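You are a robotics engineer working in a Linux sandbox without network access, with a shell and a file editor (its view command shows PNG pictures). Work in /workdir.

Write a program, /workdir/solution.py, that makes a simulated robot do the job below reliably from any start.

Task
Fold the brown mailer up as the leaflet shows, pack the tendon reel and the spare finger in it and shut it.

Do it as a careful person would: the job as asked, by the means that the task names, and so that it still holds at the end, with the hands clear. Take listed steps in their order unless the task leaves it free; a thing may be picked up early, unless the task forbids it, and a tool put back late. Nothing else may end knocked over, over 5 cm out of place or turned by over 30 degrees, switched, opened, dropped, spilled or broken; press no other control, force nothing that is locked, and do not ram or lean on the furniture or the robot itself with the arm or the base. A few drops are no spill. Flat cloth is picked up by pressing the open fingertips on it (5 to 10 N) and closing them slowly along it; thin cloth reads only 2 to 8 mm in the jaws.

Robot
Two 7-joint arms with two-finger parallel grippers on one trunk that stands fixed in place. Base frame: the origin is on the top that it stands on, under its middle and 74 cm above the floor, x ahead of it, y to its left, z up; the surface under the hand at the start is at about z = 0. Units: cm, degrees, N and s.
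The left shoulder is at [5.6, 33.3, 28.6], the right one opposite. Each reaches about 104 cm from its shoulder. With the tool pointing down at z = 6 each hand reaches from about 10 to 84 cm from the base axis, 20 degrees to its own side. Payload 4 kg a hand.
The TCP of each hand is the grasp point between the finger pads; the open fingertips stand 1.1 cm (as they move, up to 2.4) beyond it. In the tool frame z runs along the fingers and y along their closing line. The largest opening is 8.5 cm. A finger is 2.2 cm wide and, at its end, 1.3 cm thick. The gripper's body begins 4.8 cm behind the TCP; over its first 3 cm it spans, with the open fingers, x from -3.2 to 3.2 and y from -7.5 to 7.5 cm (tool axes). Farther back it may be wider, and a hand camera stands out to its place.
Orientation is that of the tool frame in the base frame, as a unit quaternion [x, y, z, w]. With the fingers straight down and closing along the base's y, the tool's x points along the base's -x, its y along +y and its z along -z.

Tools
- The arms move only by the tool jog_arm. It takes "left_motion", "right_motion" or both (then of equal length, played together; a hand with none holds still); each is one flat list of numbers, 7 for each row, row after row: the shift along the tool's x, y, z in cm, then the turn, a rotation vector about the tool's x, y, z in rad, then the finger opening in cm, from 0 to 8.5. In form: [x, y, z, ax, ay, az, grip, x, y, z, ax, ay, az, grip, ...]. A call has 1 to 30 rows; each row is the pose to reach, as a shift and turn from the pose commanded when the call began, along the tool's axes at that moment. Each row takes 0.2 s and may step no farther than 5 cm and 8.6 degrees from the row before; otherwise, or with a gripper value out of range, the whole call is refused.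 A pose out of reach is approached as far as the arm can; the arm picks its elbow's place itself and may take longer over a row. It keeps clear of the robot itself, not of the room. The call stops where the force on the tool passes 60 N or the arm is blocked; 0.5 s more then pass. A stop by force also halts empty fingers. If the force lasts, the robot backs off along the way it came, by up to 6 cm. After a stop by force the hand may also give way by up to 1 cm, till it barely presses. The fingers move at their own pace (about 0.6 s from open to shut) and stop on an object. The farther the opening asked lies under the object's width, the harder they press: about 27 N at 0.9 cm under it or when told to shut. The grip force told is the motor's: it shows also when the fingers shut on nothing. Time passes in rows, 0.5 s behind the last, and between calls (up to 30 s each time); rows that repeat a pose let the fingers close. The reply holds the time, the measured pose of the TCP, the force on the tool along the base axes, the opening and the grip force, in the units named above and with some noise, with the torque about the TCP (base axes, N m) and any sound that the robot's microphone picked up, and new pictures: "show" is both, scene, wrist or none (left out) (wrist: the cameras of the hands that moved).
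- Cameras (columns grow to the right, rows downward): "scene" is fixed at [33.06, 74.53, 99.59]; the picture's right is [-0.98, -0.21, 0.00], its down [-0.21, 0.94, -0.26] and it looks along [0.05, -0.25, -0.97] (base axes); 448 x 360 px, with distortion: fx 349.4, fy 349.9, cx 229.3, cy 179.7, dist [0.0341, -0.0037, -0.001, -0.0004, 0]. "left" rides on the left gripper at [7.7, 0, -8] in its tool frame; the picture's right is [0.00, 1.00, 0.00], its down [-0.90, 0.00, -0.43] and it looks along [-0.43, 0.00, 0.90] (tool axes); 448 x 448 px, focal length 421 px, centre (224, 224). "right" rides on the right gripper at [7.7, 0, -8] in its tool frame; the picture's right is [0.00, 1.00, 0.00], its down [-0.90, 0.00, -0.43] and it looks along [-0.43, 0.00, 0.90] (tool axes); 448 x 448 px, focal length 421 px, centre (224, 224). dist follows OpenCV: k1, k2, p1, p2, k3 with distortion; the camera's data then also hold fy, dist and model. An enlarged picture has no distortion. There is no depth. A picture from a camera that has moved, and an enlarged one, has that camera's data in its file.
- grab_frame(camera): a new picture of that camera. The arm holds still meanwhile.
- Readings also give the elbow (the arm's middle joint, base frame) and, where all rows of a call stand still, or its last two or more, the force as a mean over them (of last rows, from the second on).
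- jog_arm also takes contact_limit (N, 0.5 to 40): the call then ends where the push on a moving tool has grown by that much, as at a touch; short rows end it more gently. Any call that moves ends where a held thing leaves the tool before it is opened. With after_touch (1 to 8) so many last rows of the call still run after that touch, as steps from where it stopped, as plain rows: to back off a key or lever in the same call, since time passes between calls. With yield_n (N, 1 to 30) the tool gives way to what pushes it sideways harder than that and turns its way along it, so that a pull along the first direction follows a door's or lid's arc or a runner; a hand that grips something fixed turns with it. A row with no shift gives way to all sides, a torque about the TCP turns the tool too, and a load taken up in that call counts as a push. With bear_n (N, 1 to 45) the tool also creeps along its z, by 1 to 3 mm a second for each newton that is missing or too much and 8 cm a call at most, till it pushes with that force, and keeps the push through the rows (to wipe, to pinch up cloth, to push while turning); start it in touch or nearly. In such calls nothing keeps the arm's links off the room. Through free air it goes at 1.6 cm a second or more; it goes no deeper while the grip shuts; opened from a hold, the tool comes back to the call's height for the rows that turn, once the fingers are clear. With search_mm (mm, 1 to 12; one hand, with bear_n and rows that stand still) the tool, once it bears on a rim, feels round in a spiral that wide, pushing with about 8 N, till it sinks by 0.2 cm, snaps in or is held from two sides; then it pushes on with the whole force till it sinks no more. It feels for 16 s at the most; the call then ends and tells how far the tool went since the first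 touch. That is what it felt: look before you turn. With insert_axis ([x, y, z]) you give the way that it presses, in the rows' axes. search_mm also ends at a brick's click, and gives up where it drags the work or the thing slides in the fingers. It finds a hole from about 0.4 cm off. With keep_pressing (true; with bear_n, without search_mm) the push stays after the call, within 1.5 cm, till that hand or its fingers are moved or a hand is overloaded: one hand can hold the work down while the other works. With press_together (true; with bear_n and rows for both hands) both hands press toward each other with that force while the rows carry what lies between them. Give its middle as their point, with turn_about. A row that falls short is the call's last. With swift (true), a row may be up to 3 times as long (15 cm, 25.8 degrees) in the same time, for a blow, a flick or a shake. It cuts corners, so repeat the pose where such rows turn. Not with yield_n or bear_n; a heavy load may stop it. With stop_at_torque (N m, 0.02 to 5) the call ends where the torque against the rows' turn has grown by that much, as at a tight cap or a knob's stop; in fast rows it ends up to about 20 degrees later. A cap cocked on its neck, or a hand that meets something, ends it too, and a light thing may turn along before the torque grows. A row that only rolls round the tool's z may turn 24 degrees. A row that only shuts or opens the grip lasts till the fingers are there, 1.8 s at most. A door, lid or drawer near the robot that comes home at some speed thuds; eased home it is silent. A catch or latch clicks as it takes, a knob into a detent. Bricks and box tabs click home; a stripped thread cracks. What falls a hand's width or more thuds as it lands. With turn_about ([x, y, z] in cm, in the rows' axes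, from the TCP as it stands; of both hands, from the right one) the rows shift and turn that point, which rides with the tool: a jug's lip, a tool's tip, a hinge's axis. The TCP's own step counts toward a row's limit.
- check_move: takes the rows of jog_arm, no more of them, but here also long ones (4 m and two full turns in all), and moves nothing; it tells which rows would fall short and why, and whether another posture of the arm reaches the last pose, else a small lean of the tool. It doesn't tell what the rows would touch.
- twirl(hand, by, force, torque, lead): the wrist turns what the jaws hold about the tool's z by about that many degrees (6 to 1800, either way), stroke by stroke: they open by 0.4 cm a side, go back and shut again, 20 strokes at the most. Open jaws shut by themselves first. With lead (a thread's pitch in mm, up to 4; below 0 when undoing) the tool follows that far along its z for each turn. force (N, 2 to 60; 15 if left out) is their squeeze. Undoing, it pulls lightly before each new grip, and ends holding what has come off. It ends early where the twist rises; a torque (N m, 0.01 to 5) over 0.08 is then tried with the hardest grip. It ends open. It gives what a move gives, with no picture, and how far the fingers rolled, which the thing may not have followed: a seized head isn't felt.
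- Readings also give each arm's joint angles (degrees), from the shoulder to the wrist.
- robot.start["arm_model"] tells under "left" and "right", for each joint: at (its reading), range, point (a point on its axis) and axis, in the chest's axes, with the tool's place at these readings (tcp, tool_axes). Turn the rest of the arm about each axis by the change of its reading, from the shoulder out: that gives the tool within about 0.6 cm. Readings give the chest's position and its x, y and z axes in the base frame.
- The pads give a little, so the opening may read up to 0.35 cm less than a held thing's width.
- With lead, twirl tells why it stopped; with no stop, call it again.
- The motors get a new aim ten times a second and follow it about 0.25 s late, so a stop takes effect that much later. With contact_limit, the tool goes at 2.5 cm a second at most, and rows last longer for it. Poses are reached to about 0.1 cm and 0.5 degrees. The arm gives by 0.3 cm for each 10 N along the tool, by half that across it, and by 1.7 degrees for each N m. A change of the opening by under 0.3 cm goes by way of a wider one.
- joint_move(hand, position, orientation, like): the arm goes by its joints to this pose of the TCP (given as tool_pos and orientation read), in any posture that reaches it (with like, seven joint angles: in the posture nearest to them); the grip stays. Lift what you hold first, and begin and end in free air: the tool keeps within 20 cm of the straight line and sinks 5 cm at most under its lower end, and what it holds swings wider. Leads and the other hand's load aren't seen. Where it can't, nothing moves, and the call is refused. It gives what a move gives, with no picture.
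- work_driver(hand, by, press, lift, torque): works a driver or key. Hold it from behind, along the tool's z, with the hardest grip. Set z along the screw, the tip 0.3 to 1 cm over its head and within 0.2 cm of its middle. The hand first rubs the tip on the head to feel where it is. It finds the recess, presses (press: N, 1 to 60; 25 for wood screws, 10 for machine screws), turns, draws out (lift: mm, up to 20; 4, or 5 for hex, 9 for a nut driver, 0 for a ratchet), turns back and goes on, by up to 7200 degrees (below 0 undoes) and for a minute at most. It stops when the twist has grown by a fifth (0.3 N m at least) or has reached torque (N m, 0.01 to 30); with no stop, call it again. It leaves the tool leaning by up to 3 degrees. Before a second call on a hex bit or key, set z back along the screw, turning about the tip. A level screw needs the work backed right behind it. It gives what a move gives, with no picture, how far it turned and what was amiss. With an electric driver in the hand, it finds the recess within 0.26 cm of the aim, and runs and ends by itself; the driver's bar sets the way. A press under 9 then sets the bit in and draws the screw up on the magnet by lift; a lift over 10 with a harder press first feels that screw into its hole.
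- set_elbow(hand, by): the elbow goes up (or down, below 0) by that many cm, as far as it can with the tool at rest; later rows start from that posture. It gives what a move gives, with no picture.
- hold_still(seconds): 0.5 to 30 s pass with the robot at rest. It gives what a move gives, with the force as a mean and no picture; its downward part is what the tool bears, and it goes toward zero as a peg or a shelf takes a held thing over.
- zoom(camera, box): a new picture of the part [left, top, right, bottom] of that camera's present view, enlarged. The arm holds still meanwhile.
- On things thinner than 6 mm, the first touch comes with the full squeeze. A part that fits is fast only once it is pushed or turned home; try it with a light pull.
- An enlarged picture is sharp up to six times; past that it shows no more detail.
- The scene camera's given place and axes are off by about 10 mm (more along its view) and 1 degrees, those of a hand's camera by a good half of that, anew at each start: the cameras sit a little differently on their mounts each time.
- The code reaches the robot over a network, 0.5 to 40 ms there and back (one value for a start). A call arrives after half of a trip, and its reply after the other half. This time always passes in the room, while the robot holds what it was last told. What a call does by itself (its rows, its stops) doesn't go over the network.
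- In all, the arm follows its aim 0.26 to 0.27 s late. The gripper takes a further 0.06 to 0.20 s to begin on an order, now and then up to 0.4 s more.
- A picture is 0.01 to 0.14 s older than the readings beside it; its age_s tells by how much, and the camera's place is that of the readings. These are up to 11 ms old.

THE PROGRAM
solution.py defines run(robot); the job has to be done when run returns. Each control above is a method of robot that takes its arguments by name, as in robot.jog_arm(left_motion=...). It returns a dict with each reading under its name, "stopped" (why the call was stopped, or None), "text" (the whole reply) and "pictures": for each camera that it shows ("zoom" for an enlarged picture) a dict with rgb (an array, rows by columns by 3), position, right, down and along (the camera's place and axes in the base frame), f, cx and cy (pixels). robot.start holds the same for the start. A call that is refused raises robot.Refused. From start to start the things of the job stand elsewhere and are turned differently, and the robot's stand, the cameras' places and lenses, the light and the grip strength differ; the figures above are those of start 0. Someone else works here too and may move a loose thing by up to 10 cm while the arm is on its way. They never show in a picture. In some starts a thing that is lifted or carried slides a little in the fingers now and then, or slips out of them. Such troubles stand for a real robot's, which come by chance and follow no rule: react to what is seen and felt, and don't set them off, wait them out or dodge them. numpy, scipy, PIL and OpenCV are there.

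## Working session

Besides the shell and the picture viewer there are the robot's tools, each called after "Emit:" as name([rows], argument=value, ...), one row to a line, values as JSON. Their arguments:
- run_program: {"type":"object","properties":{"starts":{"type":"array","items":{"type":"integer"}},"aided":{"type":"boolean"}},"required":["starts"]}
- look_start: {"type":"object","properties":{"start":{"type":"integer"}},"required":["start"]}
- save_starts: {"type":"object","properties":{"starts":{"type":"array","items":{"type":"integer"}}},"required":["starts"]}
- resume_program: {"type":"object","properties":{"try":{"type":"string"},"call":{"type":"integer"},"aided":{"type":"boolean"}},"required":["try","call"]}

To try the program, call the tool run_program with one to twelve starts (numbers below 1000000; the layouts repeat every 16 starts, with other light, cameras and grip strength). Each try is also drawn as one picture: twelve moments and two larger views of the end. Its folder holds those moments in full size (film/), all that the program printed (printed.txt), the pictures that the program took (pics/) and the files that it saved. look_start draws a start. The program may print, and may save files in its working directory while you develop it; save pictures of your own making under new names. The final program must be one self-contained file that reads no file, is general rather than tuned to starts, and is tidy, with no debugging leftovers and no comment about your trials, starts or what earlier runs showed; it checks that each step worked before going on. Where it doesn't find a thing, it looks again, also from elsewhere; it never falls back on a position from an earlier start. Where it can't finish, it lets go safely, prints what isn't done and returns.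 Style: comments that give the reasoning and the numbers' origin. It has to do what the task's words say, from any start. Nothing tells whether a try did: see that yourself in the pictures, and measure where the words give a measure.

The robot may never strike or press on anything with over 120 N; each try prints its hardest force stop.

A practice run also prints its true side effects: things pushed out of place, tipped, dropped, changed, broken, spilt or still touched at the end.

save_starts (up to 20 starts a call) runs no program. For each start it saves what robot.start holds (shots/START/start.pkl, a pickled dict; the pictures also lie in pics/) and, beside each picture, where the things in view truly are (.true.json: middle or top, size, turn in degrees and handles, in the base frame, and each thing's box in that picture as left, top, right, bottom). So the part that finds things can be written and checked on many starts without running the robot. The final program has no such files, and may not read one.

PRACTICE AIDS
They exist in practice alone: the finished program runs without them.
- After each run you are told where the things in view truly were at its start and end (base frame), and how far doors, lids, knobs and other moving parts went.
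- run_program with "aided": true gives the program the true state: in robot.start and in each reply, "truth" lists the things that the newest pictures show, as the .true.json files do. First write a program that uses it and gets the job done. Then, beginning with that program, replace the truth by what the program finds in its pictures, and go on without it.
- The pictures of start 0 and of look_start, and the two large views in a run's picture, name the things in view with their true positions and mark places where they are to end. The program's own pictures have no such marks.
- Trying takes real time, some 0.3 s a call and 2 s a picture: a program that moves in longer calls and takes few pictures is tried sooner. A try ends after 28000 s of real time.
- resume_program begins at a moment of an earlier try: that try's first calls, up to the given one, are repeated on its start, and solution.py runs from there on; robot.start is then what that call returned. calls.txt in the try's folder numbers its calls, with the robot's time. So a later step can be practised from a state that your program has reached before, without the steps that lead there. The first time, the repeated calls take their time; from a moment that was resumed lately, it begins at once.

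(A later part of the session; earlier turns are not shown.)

```bash
cd /workdir && cat src/a_core.py src/b_strokes.py
```

```text
"""Fold the brown mailer as its leaflet shows, pack the reel and the spare finger, and shut it.

One hand holds the card while the other bends one crease at a time.  Every bend is a stroke
written in the mailer's own frame; a small planner picks the hand, its lean and the hold, and
slides the card to a better place on the table when nothing fits where it lies.
Units: cm, degrees, N, s.
"""
import contextlib
import functools
import itertools
from collections import namedtuple

import cv2
import numpy as np
from scipy import ndimage, sparse, spatial
from scipy.sparse.csgraph import dijkstra
from scipy.spatial.transform import Rotation

X, Y, Z = np.eye(3)
HANDS = ('left', 'right')
OTHER = {'left': 'right', 'right': 'left'}
SIGN = {'left': -1, 'right': 1}          # of the mailer's sides, along its own X


class Trouble(Exception):
    """A step cannot be done or did not work."""


# ---------------------------------------------------------------------------- small geometry

def norm(v):
    return np.sqrt((np.asarray(v) ** 2).sum(-1))


def unit(v):
    return np.asarray(v, float) / norm(v)[..., None]


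def rot(axis, degrees):
    """Rotation matrices about one axis; degrees may be an array."""
    x, y, z = unit(axis)
    cross = np.array([[0, -z, y], [z, 0, -x], [-y, x, 0]])
    a = np.radians(degrees)[..., None, None]
    return np.eye(3) + np.sin(a) * cross + (1 - np.cos(a)) * (cross @ cross)


def apply(R, v):
    return (R @ np.asarray(v, float)[..., None])[..., 0]


def rotvec(R):
    return Rotation.from_matrix(R).as_rotvec()


def wrap(degrees):
    return (np.asarray(degrees) + 180) % 360 - 180


def heading(v):
    return np.degrees(np.arctan2(v[..., 1], v[..., 0]))


def ramp(x, start, end):
    """0 before start, 1 after end, linear between."""
    return float(np.clip((x - start) / (end - start), 0, 1))


def upright(yaw):
    """The tool pointing straight down, its x (the camera's side) towards this heading."""
    return rot(Z, yaw) @ np.diag([1., -1., -1.])


def leaned(R, towards, degrees):
    """The tool R with its wrist leaned towards a level direction."""
    return rot((-towards[1], towards[0], 0), degrees) @ R


def lean_of(R):
    return np.degrees(np.arccos(np.clip(-R[..., 2, 2], -1, 1)))


def to_world(site, points):
    """Mailer frame to base frame; a site is the mailer's (x, y, yaw)."""
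    site = np.asarray(site, float)
    return apply(rot(Z, site[..., 2]), points) + site * [1, 1, 0]


# ---------------------------------------------------------------------------- the card
# Mailer frame: origin under the middle of the base, +Y towards the lid, +X to its right.
# The outline and the creases were measured in rectified close-ups of the flat blank.

CARD = 0.24                               # thickness; the creases lie at half of it
HALF_X, HALF_Y, HEIGHT = 8.7, 5.1, 6.05   # creases round the base, and the walls' height
LID, TUCK, WING_X, EAR_X = 10.0, 5.5, 7.75, 8.4
SIDE_END = 21.25                          # free edge of an inner wall in the flat blank
Panel = namedtuple('Panel', 'parent crease out outline')   # out: from the crease, when flat


def _panels():
    def both(half):
        return np.array(half + [(-x, y) for x, y in half[::-1]])

    panels = {
        'base': Panel(None, 0, Y, both([(8.7, -5.1), (8.7, 5.1)])),
        'front wall': Panel('base', 5.1, -Y, both([(8.4, -11.15), (8.4, -5.1)])),
        'back wall': Panel('base', 5.1, Y, both([(8.4, 5.1), (8.4, 11.15)])),
        'lid': Panel('back wall', 11.15, Y, both([(7.75, 11.15), (7.75, 21.15)])),
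        'tuck flap': Panel('lid', 21.15, Y, both([(7.3, 21.15), (7.3, 24.4), (6.65, 26.0), (5.0, 26.65)])),
    }
    ear = np.array([(8.4, 5.4), (13.15, 5.4), (13.15, 9.4), (10.7, 10.9), (8.4, 11.0)])
    wing = np.array([(7.75, 11.4), (8.6, 11.5), (10.7, 12.9), (13.0, 15.6), (13.0, 18.8), (7.75, 20.6)])
    for side, s in SIGN.items():
        for name, parent, crease, outline in (
                ('front ear', 'front wall', EAR_X, ear * [1, -1]),
                ('back ear', 'back wall', EAR_X, ear),
                ('lid wing', 'lid', WING_X, wing),
                ('outer wall', 'base', 8.7, [(8.7, -5.2), (14.75, -5.2), (14.75, 5.2), (8.7, 5.2)]),
                ('wall top', f'{side} outer wall', 14.75, [(14.75, -4.9), (15.35, -4.9), (15.35, 4.9), (14.75, 4.9)]),
                ('inner wall', f'{side} wall top', 15.35, [(15.35, -4.85), (21.25, -4.65), (21.25, 4.65), (15.35, 4.85)])):
            panels[f'{side} {name}'] = Panel(parent, crease, s * X, np.array(outline) * [s, 1])
    return panels


PANELS = _panels()


def along_outline(outline, spacing):
    """Points round a closed polygon, about so far apart."""
    ends = np.roll(outline, -1, 0)
    return np.concatenate([np.linspace(a, b, int(np.ceil(norm(b - a) / spacing)), endpoint=False)
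                           for a, b in zip(outline, ends)])


def within(outline, points, margin=0.):
    contour = outline.astype('f4')
    return np.array([cv2.pointPolygonTest(contour, (float(x), float(y)), True) > margin for x, y in points], bool)


def spread_over(outline):
    """Rim and face of a panel as points, closer together than the hand's thinnest link (1.3)."""
    low, high = outline.min(0), outline.max(0)
    grid = np.mgrid[low[0]:high[0]:1.1, low[1]:high[1]:1.1].reshape(2, -1).T
    return np.concatenate([along_outline(outline, 0.8), grid[within(outline, grid, 0.4)]])


DOTS = {name: spread_over(panel.outline) for name, panel in PANELS.items()}


@functools.lru_cache(maxsize=4096)
def _hinge(name, degrees):
    out, crease = PANELS[name].out, PANELS[name].crease
    turn = rot(np.cross(out, Z), degrees)
    pivot = out * crease + Z * CARD / 2
    return turn, pivot - turn @ pivot


def placement(name, folds):
    """(R, t) that take a panel from the flat blank to where these fold angles put it."""
    R, t = np.eye(3), np.zeros(3)
    while name != 'base':
        if folds.get(name):
            turn, shift = _hinge(name, float(folds[name]))
            R, t = turn @ R, turn @ t + shift
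        name = PANELS[name].parent
    return R, t


def on_panel(name, flat, folds, level=CARD / 2):
    """Where points of the flat blank are; level 0 is the outer face and CARD the inner one."""
    R, t = placement(name, folds)
    flat = np.asarray(flat, float)
    return flat @ R[:, :2].T + R[:, 2] * level + t


def raised_dots(folds, names=PANELS):
    """Points of the card that stand above the table, in the mailer frame."""
    dots = np.concatenate([on_panel(name, DOTS[name], folds) for name in names])
    return np.concatenate([dots[dots[:, 2] > 0.5], [[0, 0, -99]]])


# ---------------------------------------------------------------------------- hand and arm
# Sizes in the tool frame, from side views of the gripper and from touching the table with it.

PAD_X, PAD_Y = 1.1, 0.72                  # half width and thickness of a fingertip
OPEN = 8.5
Pose = namedtuple('Pose', 'p R grip')


def tip_z(grip):
    """How far the fingertips stand beyond the TCP; they swing back as they open."""
    return np.interp(grip, [0, 2, 4, 6, 8.5], [2.4, 2.43, 2.25, 1.87, 1.09])


@functools.lru_cache(maxsize=256)
def hand_boxes(grip):
    """The hand as boxes (x0, x1, |y|0, |y|1, z0, z1); the first two are the finger's end."""
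    t, h = tip_z(grip), grip / 2
    return np.array([
        (-1.1, 1.1, h, h + 0.72, t - 3.7, t),                    # pad
        (-0.8, 0.8, h + 0.6, h + 1.4, t - 3.6, t - 0.55),        # back of the finger
        (-1.95, 1.95, h + 0.1, h + 1.7, t - 4.8, t - 3.3),       # its joint
        (-0.8, 0.8, h + 1.4, h + 3.1, t - 5.7, t - 4.1),         # its lever
        (-1.95, 1.95, h * 0.7, h + 1.3, -6.5, t - 4.6),          # inner link
        (-1.3, 1.3, 6.0, 7.45, -6.5, -2.9),                      # outer link: stays out when shut
        (-1.95, 1.95, -1, 2.8, -6.5, -4.8),                      # palm
        (-1.95, 1.95, -1, 7.0, -9.7, -6.3),
        (-5.3, 0, -1, 1.6, -12.5, -8.3),                         # plug
        (-4.0, 4.0, -1, 4.0, -31, -9.5),                         # body and wrist
        (4.0, 10.6, -1, 1.6, -13, -8.0),                         # hand camera
        (3.0, 8.4, -1, 4.9, -17.5, -13.8)])                      # the wrist's own camera housing


def hand_gap(pose, dots, parts=slice(None)):
    """Least distance, axis by axis, from some parts of the hand to a set of points."""
    q = ((dots - pose.p) @ pose.R).astype('f4')
    q[:, 1] = abs(q[:, 1])
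    q = q[(abs(q[:, 0] - 2.6) < 11) & (q[:, 1] < 10.5) & (q[:, 2] < 5.5)].T[:, :, None]
    if not q.size:
        return 3.
    b = hand_boxes(pose.grip)[parts].T.astype('f4')
    return min(3., float(np.maximum(b[0::2, None] - q, q - b[1::2, None]).max(0).min()))


def lowest_link(pose):
    """Height of the hand's lowest point other than the fingers' ends."""
    b = hand_boxes(pose.grip)[2:]
    x, y, z = pose.R[2]
    return pose.p[2] + ((b[:, :2] * x).min(1) - b[:, 3] * abs(y) + (b[:, 4:] * z).min(1)).min()


# The same hand as balls (x, y, z, radius) for the rougher tests against the room and the other arm.
BALLS = np.array([(0, s * y, z, r) for s in (1, -1)
                  for y, z, r in ((0.6, 1.0, 1.3), (1.2, -2.0, 2.2), (6.7, -4.0, 1.5), (5.8, -7.6, 2.4))]
                 + [(0, 0, -7, 3.4), (-0.6, 0, -11.5, 5.0), (8.5, 0, -10.2, 2.6), (6, 2.6, -15.6, 2.9),
                    (6, -2.6, -15.6, 2.9), (0, 0, -18, 4.5), (0, 0, -24.5, 4.9), (0, 0, -31, 6.0)])
BALL_SPREAD = np.zeros((len(BALLS), 3))
BALL_SPREAD[[0, 1, 4, 5], 1] = 0.5, 0.5, -0.5, -0.5             # the fingers' balls move with the opening
LINK_RADII = np.array([5.3] * 10)
ARM_RADII = np.concatenate([BALLS[:, 3], LINK_RADII])

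# The arm, from robot.start['arm_model']: shoulder, upper arm, forearm, wrist centre to TCP.
SHOULDER = {'left': np.array([6, 33, 28.58]), 'right': np.array([6, -33, 28.58])}
UPPER_ARM, FOREARM, WRIST = 42.08, 31.43, 30.95


def hand_balls(p, R, grip):
    local = BALLS[:, :3] + np.asarray(grip)[..., None, None] * BALL_SPREAD
    return p[..., None, :] + local @ np.swapaxes(R, -1, -2)


def posture(hand, p, R):
    """Elbow, wrist and ease of the arm with its elbow up, as the robot carries it.

    Ease is the least margin to a joint's limit, in cm or in steps of 3 to 5 degrees; it is
    negative where the pose should not be asked for.
    """
    axis = R[..., 2]
    wrist = p - WRIST * axis
    span = norm(wrist - SHOULDER[hand])
    towards = (wrist - SHOULDER[hand]) / span[..., None]
    level = norm(towards[..., :2]) + 1e-9
    cosine = np.clip((UPPER_ARM ** 2 + span ** 2 - FOREARM ** 2) / (2 * UPPER_ARM * span), -1, 1)
    up = (Z - towards * towards[..., 2:]) / level[..., None]
    elbow = SHOULDER[hand] + UPPER_ARM * (towards * cosine[..., None] + up * np.sqrt(1 - cosine ** 2)[..., None])
    fore = np.einsum('...i,...ij->...j', unit(wrist - elbow), R)     # the forearm in tool axes
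    bend = np.degrees(np.arccos(np.clip(fore[..., 2], -1, 1)))       # joint 6
    roll = heading(fore)                                             # joint 7
    sideways = (towards[..., 0] * axis[..., 1] - towards[..., 1] * axis[..., 0]) / level
    under = (unit(wrist - elbow) * up).sum(-1) * (axis * towards).sum(-1) \
        - (unit(wrist - elbow) * towards).sum(-1) * (axis * up).sum(-1)
    twist = np.degrees(np.arctan2(abs(sideways), under))             # joint 5
    ease = np.minimum.reduce([71.5 - span, span - 25.5, span * level - 12,
                              (113 - bend) / 3, (bend - 14) / 3, (160 - abs(roll)) / 4, (110 - twist) / 5,
                              (165 - abs(heading(towards))) / 5])
    return elbow, wrist, ease


def arm_balls(hand, p, R, grip, elbow=None):
    """Centres of the balls of hand, forearm and upper arm (ARM_RADII), and the arm's ease."""
    usual, wrist, ease = posture(hand, p, R)
    elbow = (usual if elbow is None else elbow)[..., None, :]
    fore = elbow + (wrist[..., None, :] - elbow) * np.linspace(0, 0.8, 5)[:, None]
    upper = SHOULDER[hand] + (elbow - SHOULDER[hand]) * np.linspace(0.17, 0.83, 5)[:, None]
    return np.concatenate([hand_balls(p, R, grip), fore, upper], -2), ease


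def balls_gap(a, a_radii, b, b_radii):
    """Least gap between two sets of balls; leading axes broadcast."""
    squared = (a ** 2).sum(-1)[..., :, None] + (b ** 2).sum(-1)[..., None, :] - 2 * a @ np.swapaxes(b, -1, -2)
    return (np.sqrt(np.maximum(squared, 0)) - a_radii[:, None] - b_radii).min((-1, -2))


# ---------------------------------------------------------------------------- holds
# The blank weighs a quarter of a newton, so the second hand has to hold it for every bend.
# Two fingertips set apart keep it from pivoting.

Hold = namedtuple('Hold', 'kind side pose hover')


def backed_off(pose, by):
    return pose._replace(p=pose.p - pose.R[:, 2] * by)


def swivelled(pose, pivot, turn):
    return Pose(pivot + turn @ (pose.p - pivot), turn @ pose.R, pose.grip)


def press(kind, side, spot, yaw, lean, grip):
    """Both fingertips on a spot of the card; the tool leans about the line through them."""
    R = upright(yaw)
    R = leaned(R, R[:, 0], lean)
    tip = np.array(spot, float) + Z * PAD_X * abs(np.sin(np.radians(lean)))
    pose = Pose(tip - R[:, 2] * tip_z(grip), R, grip)
    return Hold(kind, side, pose, pose._replace(p=pose.p + Z * 2.5 - R[:, 2] * 2.5))


ERECT = {'back wall': 85, 'front wall': 88, 'lid': -43}     # how the box stands once its sides are locked


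def on_lid_end(folds, x, camera, depth, grip=0):
    """The jaws round the tuck flap, in line with it, so deep from its free edge."""
    R = leaned(upright(camera), Y, 90 - folds['back wall'] - folds['lid'] - folds.get('tuck flap', 0))
    return Pose(on_panel('tuck flap', (x, 21.15 + TUCK - depth), folds) - R[:, 2] * tip_z(0), R, grip)


def _holds():
    holds = []
    leans = (-38, -20, 0, 20, 35)
    # One tip on the base, behind the reach of the overbent front wall, yet far enough from the
    # back crease that lifting the wall (3 N) cannot prise the base up.
    for x, angle, turn, lean in itertools.product((-6.5, 0, 6.5), range(0, 181, 30), (-90, 90), leans):
        spot = np.array([x, 2.0, CARD]) + rot(Z, angle) @ X * 3.5
        if abs(spot[0]) <= 6.6:
            holds.append(press('base', None, spot, angle + turn, lean, 6.3))
    for side, s in SIGN.items():
        for yaw, lean in itertools.product(range(0, 360, 30), leans):
            grip = 5 + 1.8 * np.cos(np.radians(yaw)) ** 2        # the flap is wider than it is long
            holds.append(press('flap', side, (17.7 * s, 0, CARD), yaw, lean, grip))
        for yaw, lean in itertools.product((0, 180), (0, 15, 30, 45)):
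            R = leaned(upright(yaw), s * X, lean)
            for x in (2.5, 4, 5.5):                               # beside the thumb notch
                pose = Pose(np.array([x * s, -HALF_Y, 3.0]) - R[:, 2] * tip_z(0), R, 0)
                holds.append(Hold('pinch', side, pose, backed_off(Pose(pose.p - Y * 1.0, R, 5.6), 7)))
< truncated lines 344-628 >
...], lean), item.size[1]
    pad = Z * (item.tips + PAD_X * abs(R[2, 0]) - 0.6 * R[2, 2])  # 0.6 up from the tips
    return Pose(pad - R[:, 2] * (tip_z(width) - 0.6), R, width)


def pack_stroke(item, folds, camera, lean):
    pose = grasp(item, camera, lean)
    return [(pose._replace(p=pose.p + (*item.place, height)), folds) for height in (10, 7.5, 4.5, OVER_FLOOR)]


def wing_stroke(name, folds, yaw, outward, forward):
    """Lift a wing's edge on the flank of the shut fingers, then lay it flat on the lid with their tip."""
    out, furthest, rest = PANELS[name].out, 175, 92
    R = leaned(leaned(upright(yaw), out, outward), -Y, forward)
    shaft = -R[:, 2] @ placement('lid', folds)[0]                 # towards the wrist, in the lid's axes
    flush = np.degrees(np.arctan2(shaft[2], shaft @ out))         # the wing's angle when it lies along the fingers

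    def at(angle, pressing=True):
        now, level = {**folds, name: angle}, {**folds, name: max(angle, flush)}
        edge = [on_panel(name, (out[0] * 13, 17.2), state) for state in (now, level)]
        pose = pushing(name, (out[0] * (13 - 1.6), 17.2 - 1.6 * shaft[1]), level, R)
        return pose._replace(p=pose.p + edge[0] - edge[1]), {**folds, name: angle if pressing else max(angle, rest)}

    below = at(-14)[0]
    easing = [at(angle, False) for angle in range(furthest - 15, rest - 20, -15)]
    return ([(below._replace(p=below.p + out * 3 + Z), folds), (below, folds)]
            + [at(angle) for angle in [*range(0, furthest, 10)] + [furthest] * 12]
            + easing + [(backed_off(easing[-1][0], 5), easing[-1][1])])


def tuck_stroke(folds, x, camera):
    """Take the tuck flap in the jaws and turn it up, no further than square.

    What it has left of its spring presses on the front wall and is what keeps the lid shut.
    No hold is needed: the leaning lid passes the moment on to the table.
    """
    furthest, rest = 100, 48

    def at(angle, grip=0, depth=3.):
        now = {**folds, 'tuck flap': angle}
        return on_lid_end(now, x, camera, depth, grip), now

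    path = [at(0, OPEN, depth) for depth in (-3, 3)] + [at(0, grip) for grip in (6, 4, 2, 0, 0, 0, 0)]
    path += [at(angle) for angle in [*range(6, furthest, 6)] + [furthest] * 4 + [*range(furthest - 7, rest, -7)]]
    return path + [at(rest, grip) for grip in (2, 4, 6, 6)] + [at(rest, 6, -3)]


def shut_stroke(folds, x, camera, sideways):
    """Bring the lid over with one fingertip while the other keeps the tuck flap bent.

    The flap's edge only clears the front wall when it is bent to 106 degrees, more than it keeps
    by itself.  Lid and flap form a roof, and the half open jaws come down on its two slopes.
    """
    loose, first = folds['tuck flap'], folds['back wall'] + folds['lid'] - 90

    def at(tilt, tuck, lean, behind=1.2, grip=OPEN):
        """The lid leans forward by `tilt`, the hand back by `lean`; the rear tip is so far `behind` the ridge."""
        wall = np.interp(tilt, [first, -25], [folds['back wall'], 91])
        now = {**folds, 'back wall': wall, 'lid': 90 + tilt - wall, 'tuck flap': tuck}
        R = leaned(leaned(upright(camera), X, sideways), Y, lean)
        corner = R @ [-PAD_X * np.sign(round(R[2, 0], 3)), np.sign(R[1, 1]) * grip / 2, tip_z(grip)]
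        return Pose(on_panel('lid', (x, 21.15 - behind), now, 0) - corner, R, grip), now

    def roof(tilt, tuck, lean, down):
        """The front tip is so far down the flap; the rule of sines gives the rest."""
        front, rear, ridge = np.sin(np.radians([tilt + tuck - 90 + lean, 90 - tilt - lean, tuck]))
        return at(tilt, tuck, lean, down * front / rear, down * ridge / rear + 0.1)

    start = at(first, loose, 46)[0]
    start = start._replace(p=start.p + Y * 1.5 - Z)
    path = [(backed_off(start, 7), folds), (start, folds)]
    path += [at(tilt, loose, np.interp(tilt, [first, 22], [46, 38])) for tilt in range(first, 22, 7)]
    path += [at(22, loose, 38, grip=grip) for grip in (7, 5.5, 4.7, 4.7)]
    knots = np.array([(24, loose, 32, 3.6), (32, 62, 18, 3.6), (39, 76, 8, 3.6), (45, 90, 0, 3.6), (49, 102, 0, 3.6), (52, 111, 0, 3.5),
                      (58, 111, 0, 2.9), (64, 110, 0, 2.35), (70, 104, 0, 1.8)])
    path += [roof(*row) for a, b in zip(knots, knots[1:]) for row in np.linspace(a, b, 3, endpoint=False)]
    path += [at(tilt, 100, 0, 5.25, grip) for tilt, grip in ((70, 5.1), (72, 5.3), (74, 5.6), (76, 5.9), (77, 6.2), (78, 6.5), (79, 6.8), (80, 6.8))]
    path += [at(tilt, 90, 0, 5.25, 6.8) for tilt in (83, 86, 88, 90, 91, 91, 91, 91)]
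    return path + [(backed_off(path[-1][0], 5), path[-1][1])]


# ---------------------------------------------------------------------------- steps

def some(items, count):
    """So many items spread evenly over a list, with both of its ends."""
    return [items[k] for k in np.linspace(0, len(items) - 1, count).round().astype(int)]


def stacked(poses):
    return Pose(*(np.array(part, float) for part in zip(*poses)))


# What each kind of step is called, and the least angles that it has to leave for the next ones to work.
GOALS = {'wall': lambda name: (f'raise the {name}', {name: 57} if name == 'front wall' else {name: 45, 'lid': -20}),
         'upright': lambda name: ('set the back wall upright', {name: 78, 'lid': -70}),
         'ear': lambda name: (f'fold in the {name}', {name: 72}),
         'side': lambda side: (f'raise the {side} side', {f'{side} outer wall': 28}),
         'roll': lambda side: (f'roll in and lock the {side} side', {f'{side} outer wall': STANDS}),
         'seat': lambda side: (f'press the {side} tab home', {f'{side} outer wall': STANDS}),
         'pack': lambda item: (f'pack the {item.name}', {}),
         'wing': lambda name: (f'bend the {name}', {name: 82}),
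         'tuck': lambda name: (f'bend the {name}', {name: 35}),
         'shut': lambda name: ('shut the lid', {name: 82, 'tuck flap': 78})}


class Step:
    """One bend, with all the strokes and holds that keep clear of the card and of each other."""

    def __init__(self, kind, subject, folds, touched, make, choices, may_hold):
        self.kind, self.subject, self.before = kind, subject, folds
        self.title, self.goal = GOALS[kind](subject)
        self.touched, self.make, self.choices, self.may_hold = touched, make, list(choices), may_hold
        self.after = self.bent = make(*self.choices[0])[-1][1]    # bent: by the stroke alone
        self.strokes, self.tried = None, []                       # tried: (hand, number of its stroke)
        self.limit = dict.fromkeys(HANDS, 3.)                     # on the margin that a hand has with each stroke

    def outcomes(self, folds):
        """All the shapes that a try may have left."""
        if self.kind in ('side', 'roll', 'seat'):
            sprung = itertools.product(range(1, 64, 4), range(1, 125, 8))
            return [side_folds(self.subject, folds, *state) for state in [*sprung, *[(90, 180)] * (self.kind != 'side')]]
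        spans = {'back wall': range(1, 110, 4), 'lid': range(-65, 98 if self.kind == 'shut' else 45, 4), 'tuck flap': range(1, 110, 6)}
        angles = itertools.product(*(spans.get(name, range(-62, 130, 3)) for name in self.goal))
        return [{**folds, **dict(zip(self.goal, these))} for these in angles]

    def again(self, seen):
        """The same step, from the shape that a try has left."""
        step = self.remake({**self.before, **{name: round(seen[name]) for name in self.touched if name in seen}})
        step.remake, step.after, step.tried = self.remake, self.after, self.tried
        return step

    def prepare(self):
        if self.strokes is not None:
            return self
        states = [folds for _, folds in self.make(*self.choices[0])]
        keys = sorted({0, 1, *some(range(2, len(states)), 22)})
        others = [name for name in PANELS if name not in self.touched]
        dots = {k: (raised_dots(states[k], self.touched), raised_dots(states[k], others)) for k in keys}
        self.strokes, room = [], []
        for choice in self.choices:
            stroke = [pose for pose, _ in self.make(*choice)]
            gap = min(hand_gap(stroke[0]._replace(p=p), dots[0][1]) for p in np.linspace(stroke[0].p, stroke[1].p, 4))
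            for k in keys:
                # The links may graze the flap that is being pushed; it gives way.
                gap = min(gap, hand_gap(stroke[k], dots[k][0], slice(2, None)) + 0.6,
                          hand_gap(stroke[k], dots[k][1]), lowest_link(stroke[k]) - CARD)
                if gap < 0.3:
                    break
            else:
                self.strokes.append(stroke)
                room.append(gap)
        self.stroke_room = np.array(room)
        self.keys = stacked([stacked([stroke[0], *some(stroke[1:], 7)]) for stroke in self.strokes])

        if not self.may_hold:
            self.holds, self.apart, self.twist = [None], np.full((len(room), 1), 9.), np.zeros((len(room), 1))
            return self

        swept = np.concatenate([part for k in keys for part in dots[k]])
        self.holds, room = [], []
        for hold in filter(self.may_hold, HOLDS):
            gripped = {'pinch': ['front wall'], 'lid': ['lid', 'tuck flap'], 'rim': [f'{hold.side} {part}' for part in SIDE_PARTS]}.get(hold.kind, [])
            rest = np.concatenate([raised_dots(states[k], set(PANELS) - set(gripped)) for k in keys]) if gripped else swept
            opened = hold.pose._replace(grip=hold.hover.grip)
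            gap = min(hand_gap(opened, np.concatenate(dots[0]), slice(2, None)), hand_gap(hold.pose, rest) + (0.5 if hold.kind == 'rim' else 0.2),
                      hand_gap(hold.hover, np.concatenate(dots[0])), lowest_link(hold.pose) - CARD)
            if gap >= 0.3:
                self.holds.append(hold)
                room.append(gap)
        self.hold_room = np.array(room)
        self.hold_poses = stacked([hold.pose for hold in self.holds])
        self.hovers = stacked([hold.hover for hold in self.holds])
        holder = hand_balls(*self.hold_poses)[:, None]
        radii = BALLS[:, 3] + 1.0 * (BALLS[:, 2] < -20)           # the robot keeps its wrists further apart
        self.apart = np.array([balls_gap(hand_balls(*stacked(some(stroke, 16))), radii, holder, radii).min(1)
                               for stroke in self.strokes])
        waiting = hand_balls(*stacked([stroke[0] for stroke in self.strokes]))[:, None]
        self.apart = np.minimum(self.apart, balls_gap(waiting, radii, hand_balls(*self.hovers), radii))
        # A push that passes the holder at a distance twists the card under it; it slips near 130 N cm.
        self.twist = np.zeros_like(self.apart)
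        if self.kind == 'wall':
            tips = [poses.p + poses.R[..., 2] * 2 for poses in (stacked([stroke[2] for stroke in self.strokes]), self.hold_poses)]
            self.twist = abs(tips[0][:, None, 0] - tips[1][:, 0]) * LIFTS[self.subject].push
            self.apart = np.minimum(self.apart, (105 - self.twist) / 10)
        return self


def wall_step(name, folds):
    front = name == 'front wall'
    choices = itertools.product((-5.5, -2.6, 2.6, 5.5) if front else (-3.8, 3.8), (-90, 90), (0, -14, 14, -28, 28), (0, 10))
    touched = [name] if front else [name, 'lid', 'tuck flap']
    return Step('wall', name, folds, touched, lambda *choice: wall_stroke(name, folds, *choice), choices,
                lambda hold: hold.kind == ('base' if front else 'flap'))


def upright_step(folds):
    choices = itertools.product((-4, 0, 4), (0, 180), (0, -12, 12))
    return Step('upright', 'back wall', folds, ['back wall', 'lid', 'tuck flap'], lambda *choice: upright_stroke(folds, *choice),
                choices, lambda hold: hold.kind == 'flap')


def ear_step(side, end, folds):
    name = f'{side} {end} ear'
    if end == 'front':
        choices = [(yaw, [(0, *lean)] * 5) for yaw in range(0, 360, 30) for lean in itertools.product((0, 18, 34), (-15, 0, 15))]
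    else:
        choices = [(yaw, [(0, *first), (-10, 48, 5), (-33, 24 + last / 2, -5), (-58, 9 + last, -13), (turn, last, -20)])
                   for yaw in (-20, -8, 4, 160, 172, 184) for first in ((52, 6), (48, 15)) for last in (3, 17, 30) for turn in (-70, -88)]
    return Step('ear', name, folds, [name], lambda *choice: ear_stroke(name, folds, *choice), choices,
                lambda hold: hold.kind == 'pinch')


def side_step(side, kind, folds):
    touched = [f'{side} {part}' for part in SIDE_PARTS]
    if folds.get(f'{side} outer wall', 0) > STANDS:
        choices = itertools.product(range(0, 360, 90), (0, -15, 15, -30))
        return Step('seat', side, folds, touched, lambda *choice: seat_stroke(side, folds, *choice), choices, None)
    choices = itertools.product((-2.4, 2.4) if kind == 'side' else (-1.2, 0, 1.2), (-90, 90), (0, -12, 12, -24, -36))
    stroke = side_stroke if kind == 'side' else roll_stroke
    return Step(kind, side, folds, touched, lambda *choice: stroke(side, folds, *choice), choices,
                lambda hold: hold.kind == 'pinch')


def pack_step(item, folds):
    choices = itertools.product((item.camera, item.camera + 180), (0, -15, 15, -30, 30))
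    return Step('pack', item, folds, ['front wall'], lambda *choice: pack_stroke(item, folds, *choice), choices, None)


def wing_step(side, folds):
    name = f'{side} lid wing'
    choices = itertools.product(range(0, 360, 30), (25, 36, 47), (-10, 8, 26))
    return Step('wing', name, folds, [name], lambda *choice: wing_stroke(name, folds, *choice), choices,
                lambda hold: hold.kind == 'lid')


def tuck_step(folds):
    choices = itertools.product((-2.5, 0, 2.5), (0, 180))
    return Step('tuck', 'tuck flap', folds, ['tuck flap'], lambda *choice: tuck_stroke(folds, *choice), choices, None)


def shut_step(folds):
    choices = itertools.product((-2.5, 0, 2.5), (0, 180), (0, -10, 10, -20, 20))
    return Step('shut', 'lid', folds, ['lid', 'tuck flap', 'front wall'], lambda *choice: shut_stroke(folds, *choice),
                choices, lambda hold: hold.kind == 'rim')


def leaflet_steps():
    """The bends in the leaflet's order, with the packing as soon as the box stands."""
    steps = []

    def add(make, *arguments):
        steps.append(make(*arguments, steps[-1].after if steps else {}))
        steps[-1].remake = functools.partial(make, *arguments)

    add(wall_step, 'front wall')
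    add(wall_step, 'back wall')
    add(upright_step)
    steps[-1].after = {**steps[-1].after, 'front wall': 90}       # from here on it is held upright
    for side, end in itertools.product(SIGN, ('back', 'front')):
        add(ear_step, side, end)
    for side, kind in itertools.product(('right', 'left'), ('side', 'roll')):
        add(side_step, side, kind)
    steps[-1].after = {**steps[-1].after, **ERECT}
    for item in (REEL, FINGER):
        add(pack_step, item)
    for side in SIGN:
        add(wing_step, side)
    add(tuck_step)
    add(shut_step)
    return steps
```

```bash
cd /workdir && sed -n 1,345p src/b_strokes.py | sed -n 50,345p
```

```text
            for x in (2.5, 4, 5.5):                               # beside the thumb notch
                pose = Pose(np.array([x * s, -HALF_Y, 3.0]) - R[:, 2] * tip_z(0), R, 0)
                holds.append(Hold('pinch', side, pose, backed_off(Pose(pose.p - Y * 1.0, R, 5.6), 7)))
        # On top of a finished side: the tips lie across its outer edge and leave the wing room to pass.
        # Leaned further, they would squeeze the box out sideways.
        for yaw, lean, y in itertools.product((0, 180), (15, 22), (0.5, -1)):
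            R = leaned(upright(yaw), s * X, lean)
            slope = R[:, 0] * np.sign(R[0, 0]) * s
            tip = np.array([(HALF_X + CARD / 2) * s, y, HEIGHT + CARD]) + slope * (PAD_X - 0.7)
            pose = Pose(tip - R[:, 2] * tip_z(5.5), R, 5.5)
            holds.append(Hold('rim', side, pose, pose._replace(p=pose.p + Z * 1.5 + s * X * 2.5)))
    for x, camera in itertools.product((-2.5, 0, 2.5), (0, 180)):  # deep enough to hold the lid itself
        holds.append(Hold('lid', None, on_lid_end(ERECT, x, camera, 6.6), on_lid_end(ERECT, x, camera, -0.4, OPEN)))
    return holds


HOLDS = _holds()


# ---------------------------------------------------------------------------- strokes
# A crease gives elastically up to 13 degrees, yields at 1 N cm for each cm of its length, and
# when let go keeps 0.56 of the largest bend.  So a flap that is to stand near 90 degrees is
# bent to about 145.  A stroke is a list of (pose of the tool, fold angles meanwhile).

KEEPS = 0.5
TIP_CORNERS = np.array([(i * x, j * y, z) for i in (1, -1) for j in (1, -1)
                        for x, y, z in ((PAD_X, PAD_Y, 2.4), (0.8, 1.4, 1.85))])


def low_corner(R, out, grip=0):
    """From the TCP to the lowest point of the fingertips' side that faces against `out`."""
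    across = int(np.argmax(abs(out @ R[:, :2])))
    half = np.array([PAD_X, grip / 2 + PAD_Y])
    corner = -half * np.sign(R[2, :2].round(3))
    corner[across] = -half[across] * np.sign(out @ R[:, across])
    return R @ np.append(corner, tip_z(grip))


def pushing(name, flat, folds, R):
    """The shut fingers just touching the outer face of a panel at a point of it."""
    normal = -placement(name, folds)[0][:, 2]
    corners = TIP_CORNERS @ R.T
    height = corners @ normal
    weights = np.exp((height.min() - height) / 0.35)             # hands over smoothly between corners
    offset = weights @ corners / weights.sum()
    return Pose(on_panel(name, flat, folds, 0) - offset + normal * (offset @ normal - height.min()), R, 0)


# A flat flap is started by friction on its free edge.  Long flaps bow under that push; `top` is
# the shape that the first lift ends in, and `rest` what the creases keep of it.
Lift = namedtuple('Lift', 'panel out reach push top rest')
LIFTS = {'front wall': Lift('front wall', -Y, HALF_Y + HEIGHT, 12, {'front wall': 40}, {'front wall': 17}),
         'back wall': Lift('tuck flap', Y, HALF_Y + HEIGHT + LID + TUCK, 4.5,
                           {'back wall': 7, 'lid': 29, 'tuck flap': 8}, {'lid': 6, 'tuck flap': 1})}
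ON_PAD = 1.5                              # how far above the fingertip a raised edge is to ride


def swung(lift, folds, inward=0.):
    """From a flat flap's free edge to a point of its outer face, `inward` from that edge."""
    name, reach = lift.panel, lift.reach - inward
    while PANELS[name].crease > reach:
        name = PANELS[name].parent
    return on_panel(name, lift.out[:2] * reach, folds, 0) - lift.out * lift.reach


def first_lift(lift, touching, folds):
    """The poses that start a flat flap: over the table beside its edge, on it, at the edge, and up."""
    beside = touching.p + lift.out * 1.3
    return [(touching._replace(p=p), folds) for p in (beside + Z * 3.5, beside, touching.p, touching.p + swung(lift, lift.top))]


def wall_stroke(name, folds, x, camera, sideways, forward):
    """Raise the front or the back wall by its free edge and overbend it.

    A fingertip pressed against the edge takes it along an arc by friction.  Once the flap is
    steep, the tip pushes its face.  The back wall is led by the far end of the lid, which bows
    meanwhile.  The tip stays there: sliding towards the wall would buckle the lid's crease.
    """
    lift, front = LIFTS[name], name == 'front wall'
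    R = leaned(leaned(upright(camera), X, sideways), -lift.out, forward)
    touching = Pose(lift.out * lift.reach + X * x - low_corner(R, lift.out), R, 0)
    furthest = 143 if front else 134
    rest = {**folds, **({name: 74} if front else {name: 58, 'lid': 16})}

    def at(angle, preload=0.):
        shape = {name: angle}
        if not front:
            shape['lid'] = np.interp(angle, [0, 9, 45, 65, 90], [6, 26, 29, 29, 20])
            shape['tuck flap'] = np.interp(angle, [0, 9, 50, 70], [1, 6, 6, 2])
        steep = ramp(sum(shape.values()), 80 + forward, 95 + forward)
        p = touching.p + swung(lift, shape, preload * (1 - steep) + ON_PAD * steep) + R[:, 2] * ON_PAD * (1 - steep) + Z * 0.2 * steep
        return touching._replace(p=p), {**folds, **shape}

    first = 17 if front else 0
    angles = np.arange(20, furthest, 7) if front else [1.5, 3, 5, 7, *np.arange(9, furthest, 5)]
    path = first_lift(lift, touching, folds) + [at(first, -1.0)] * 3 + [at(first)]
    path += [at(angle, 0.1 * ramp(angle, 65, 40)) for angle in angles] + [at(furthest)] * 5
    for angle in np.arange(furthest - 8, 61 if front else 45, -8):
        pose, shape = at(angle)
        path.append((pose, shape if angle > rest[name] else rest))
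    return path + [(pose._replace(p=pose.p + lift.out + Z * 5), rest)]


def upright_stroke(folds, x, camera, sideways):
    """Set the back wall upright and the lid leaning back, out of the hands' way.

    A leaning wall holds its ears too high for the sides to roll over them.  The jaws take the
    tuck flap deep enough to hold the lid as well, and use the lid as a push rod on the wall.
    """
    R = leaned(upright(camera), X, sideways)
    rest = {**folds, 'back wall': 88, 'lid': -43, 'left back ear': -46, 'right back ear': -46}

    def at(wall, lid, grip=0, further=0.):
        now = {**folds, 'back wall': wall, 'lid': lid}
        along = leaned(R, Y, 90 - wall - lid)
        tip = on_panel('lid', (x, 21.15 + TUCK - 6.6 - further), now)
        return Pose(tip - along[:, 2] * tip_z(0), along, grip), now

    first = folds['back wall'], folds['lid']
    path = [at(*first, OPEN, further) for further in (-8, -5, -2.5, 0)] + [at(*first, grip) for grip in (6, 4, 2, 0, 0, 0, 0)]
    path += [at(wall, np.interp(wall, [first[0], 70, 90, 150], [first[1], 2, -18, -60])) for wall in range(first[0] + 5, 147, 5)]
    path += [at(*state) for state in ((150, -60), (165, -75), (150, -66), (138, -60), (126, -54), (114, -48), (106, -45))]
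    path += [at(106, -45, grip) for grip in (2, 4, 6, OPEN, OPEN)]
    return path + [(at(106, -45, OPEN, further)[0], rest) for further in (-4, -8)]


EAR_KNOTS = (-46, -15, 20, 70, 166)


def ear_stroke(name, folds, yaw, leans):
    """Push an ear round its upright crease with the shut fingers, almost flat against its wall.

    It then rests square.  One that stuck out would ride up the rising side and lay its wall back.
    `leans` lists the hand's turn and its lean (outwards, away from the box) at EAR_KNOTS.
    """
    out, back = PANELS[name].out, 'back' in name
    away, furthest, rest = (Y if back else -Y), 166, 88

    def at(angle, pressing=True):
        late = ramp(angle, 0, 70)                                 # by then the knuckles have to clear the walls
        flat = (out[0] * (EAR_X + 4.2 - 1.0 * late), away[1] * (HALF_Y + 3.3 + 0.8 * late))
        now = {**folds, name: angle}
        if pressing and back:                                     # the free wall gives a little under the push
            now['back wall'] += 6 * np.cos(np.radians(angle))
        turn, outwards, further = (np.interp(angle, EAR_KNOTS, part) for part in np.transpose(leans))
        lean = out * outwards + away * further
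        R = leaned(upright((yaw + turn) * out[0]), lean + 1e-9, norm(lean))
        return pushing(name, flat, now, R), {**now, name: angle if pressing else max(angle, rest)}

    start = min(folds.get(name, 0), 0)
    panel = placement(name, {**folds, name: start})[0]
    behind = at(start, False)[0]
    behind = behind._replace(p=behind.p - panel[:, 2] * 1.3)
    easing = [at(angle, False) for angle in range(furthest - 14, rest - 20, -14)]
    return ([(behind._replace(p=behind.p + panel @ out * 3 + out + Z), folds), (behind, folds)]
            + [at(angle) for angle in [*range(start, 30, 7), *range(35, furthest, 11)] + [furthest] * 5]
            + easing + [(backed_off(easing[-1][0], 5), easing[-1][1])])


SIDE_PARTS = ('outer wall', 'wall top', 'inner wall', 'front ear', 'back ear')


def side_folds(side, folds, raised, rolled):
    """The outer wall pushes the ears in as it rises.  Of the double crease, the first one yields first."""
    ears = {f'{side} {end} ear': max(folds[f'{side} {end} ear'], raised) for end in ('front', 'back')}
    inner = max(min(0.4 * rolled, 14), rolled - 90)
    return {**folds, **ears, f'{side} outer wall': raised, f'{side} wall top': rolled - inner, f'{side} inner wall': inner}


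STANDS = 78                               # an outer wall stays above this angle only if its tab holds it


def locked(folds):
    """The angles of the sides that stand, and of the ears inside them."""
    return {f'{side} {part}': 90 for side in SIGN for part in SIDE_PARTS if folds.get(f'{side} outer wall', 0) > STANDS}


def astride(R, out, x, y, height, grip):
    """The jaws closing along `out`, with the outer finger's pad at x and the tips at a height."""
    low = low_corner(R, out, grip)
    return Pose(out * (x - grip / 2) + Y * (y - low[1]) + Z * (height - low[2]), R, grip)


def side_point(side, folds, inward=0.):
    """Distance from the middle and height of a point on an inner wall's outer face."""
    point = on_panel(f'{side} inner wall', (SIGN[side] * (SIDE_END - inward), 0), folds, 0)
    return point[0] * SIGN[side], point[2]


SIDE_TILT = 3.5                           # lifts a flat side's edge 1.8 cm off the table


def side_stroke(side, folds, y, camera, lean):
    """Raise a side's outer wall, while the holder tilts the card so that a finger gets below its edge.

    The double crease above the wall is only half as strong as its own, so a push on the free edge
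    raises the inner wall instead.  That serves as a handle: the jaws shut on it and pull it up.
    """
    out, R, grip = SIGN[side] * X, leaned(upright(camera), Y, lean), 6.8
    below = 1.2                                                   # the tip, under the edge

    def edge(raised, rolled):
        return side_point(side, side_folds(side, folds, raised, rolled))

    def at(x, height, opening, raised, rolled):
        return astride(R, out, x, y, height, opening), side_folds(side, folds, raised, rolled)

    def lifting(rolled, away=0., up=0.):
        """At first the hand leans outwards, which keeps its inner finger above the outer wall."""
        x, z = edge(0, rolled)
        pose, now = at(x + away, z + up - below, grip, 0, rolled)
        return swivelled(pose, out * x + Z * z, rot(np.cross(Z, out), 18 * ramp(rolled, 40, 10))), now

    path = [lifting(0, 1.2, 5), lifting(0, 1.2), lifting(0)] + [lifting(rolled, -0.1) for rolled in range(2, 47, 4)]
    (x, z), (shut_x, shut_z) = edge(0, 46), edge(0, 90)
    centre, depth = shut_x - CARD / 2, shut_z - (z - below)
    for share in (0.2, 0.4, 0.6, 0.8, 1, 1, 1, 1):
        opening = grip * (1 - share)
        path.append(at((x - grip / 2) * (1 - share) + centre * share + opening / 2, z - below, opening, 0, 45 + 45 * share))
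    for raised in [*range(6, 91, 6), 90, 90, 90]:
        x, z = edge(raised, 90 - raised)
        path.append(at(x - CARD / 2, z - depth, 0, raised, 90 - raised))
    path += [at(x + 0.8 * opening, z - depth, opening, 90 - 6 * opening, 6 * opening) for opening in (1.7, 3.4, 5.1, grip, grip)]
    return path + [at(x + 0.8 * grip, z + 1.5, grip, 40, 36)]


def roll_stroke(side, folds, y, camera, lean):
    """Roll a raised side's inner wall over the ears and squeeze until its tab clicks home.

    One finger of the half open jaws leads the inner wall over.  By then the other one has come
    down outside the outer wall, and shutting the jaws finishes the fold.
    """
    out, R, grip = SIGN[side] * X, leaned(upright(camera), Y, lean), 4.6

    def leading(raised, rolled, away=0.):
        now = side_folds(side, folds, raised, rolled)
        x, z = side_point(side, now, 2.3)
        slope = np.radians(raised + rolled)
        shoulder = max(0.68 * np.sin(slope) + 0.55 * np.cos(slope), 0) / max(np.sin(slope), 0.5)
        return astride(R, out, x + shoulder + away + PAD_Y + grip, y, z, grip), now

    def squeezing(opening, height, slack, rolled):
        x = HALF_X + CARD / 2 + slack - max(0.84 - opening, 0) / 2
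        return astride(R, out, x, y, height, opening), side_folds(side, folds, 90, rolled)

    def shoving(raised, tilt, opening, away=0.):
        """Leaned outwards, which lifts the inner finger, the outer one pushes the outer wall."""
        tip = on_panel(f'{side} outer wall', (SIGN[side] * (HALF_X + 5.2), y), {f'{side} outer wall': raised}, -0.2) + out * away
        pose = astride(R, out, tip @ out, y, tip[2], opening)
        return swivelled(pose, tip, rot(np.cross(Z, out), tilt)), side_folds(side, folds, raised, bent)

    risen, bent = folds[f'{side} outer wall'], folds[f'{side} wall top'] + folds[f'{side} inner wall']
    if bent < 65:
        path = [leading(40, 36, 2)] + [leading(*state) for state in (
            (40, 36), (45, 38), (50, 40), (54, 44), (58, 49), (62, 55), (65, 62), (68, 69), (70, 76), (72, 83), (74, 90), (75, 97), (77, 103))]
        path += [squeezing(grip, 5.8, 1.2, 96), squeezing(grip, 5.4, 0.6, 100)]
    else:                                                         # rolled before: its inner wall offers no face to push on
        path = [shoving(risen, 32, 7.4, 1.2)] + [shoving(raised, 32, 7.4) for raised in np.linspace(risen, 90, 8)]
        path += [shoving(90, tilt, grip + tilt * 0.08) for tilt in (26, 20, 14, 7, 0)]
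    path.insert(0, (backed_off(path[0][0], 4), path[0][1]))
    path += [squeezing(*row) for row in ((grip, 4.7, 0.3, 110), (grip, 4.0, 0.3, 119), (4.2, 3.4, 0.3, 128), (3.4, 3.0, 0.3, 140),
                                         (2.6, 3.0, 0.3, 150), (1.8, 3.0, 0.2, 162), (1.2, 3.0, 0.1, 172), (0.6, 3.0, 0, 180))]
    # The tab rides on the base until it is over its slot.  The shut jaws slide down towards it and drag it in.
    bottom = 1.7 + abs(lean) / 40
    path += [squeezing(0, height, 0, 180) for height in (3.0, 3.0, *np.linspace(3.0, bottom, 9))]
    opened = squeezing(3.0, bottom + 0.2, 1.08, 180)
    return path + [opened] * 3 + [(backed_off(opened[0], 8), opened[1])]


def seat_stroke(side, folds, camera, lean):
    """Press on top of a side whose tab has caught on the edge of its slot without clicking home."""
    R = leaned(upright(camera), Y, lean)
    on_top = pushing(f'{side} wall top', (SIGN[side] * (HALF_X + HEIGHT + 0.3), 0), folds, R)
    return [(on_top._replace(p=on_top.p + Z * height), folds) for height in (4, 0.8, 0, 0.8, 4)]


# The reel goes to the back and the spare finger across the front, clear of where the wings and the
# tuck flap come down.  `camera` is the hand's heading there, `tips` their height above the item's underside.
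Item = namedtuple('Item', 'name size place camera tips yaws')
REEL = Item('tendon reel', (5, 5, 1.7), (1.0, 1.6), 90, 0.35, range(0, 360, 20))
FINGER = Item('spare finger', (11.5, 1.8, 1.9), (0, -2.1), 0, 0.7, (0, 180))
SQUEEZE = 1.2                             # asked under an item's width: the full grip
OVER_FLOOR = 1.8                          # from this high on, an item is lowered by feel


def grasp(item, camera, lean):
    """The hand round an item that lies at the origin, leaned about its closing line."""
    R, width = leaned(upright(camera), upright(camera)[:, 0], lean), item.size[1]
    pad = Z * (item.tips + PAD_X * abs(R[2, 0]) - 0.6 * R[2, 2])  # 0.6 up from the tips
    return Pose(pad - R[:, 2] * (tip_z(width) - 0.6), R, width)


def pack_stroke(item, folds, camera, lean):
    pose = grasp(item, camera, lean)
    return [(pose._replace(p=pose.p + (*item.place, height)), folds) for height in (10, 7.5, 4.5, OVER_FLOOR)]
```

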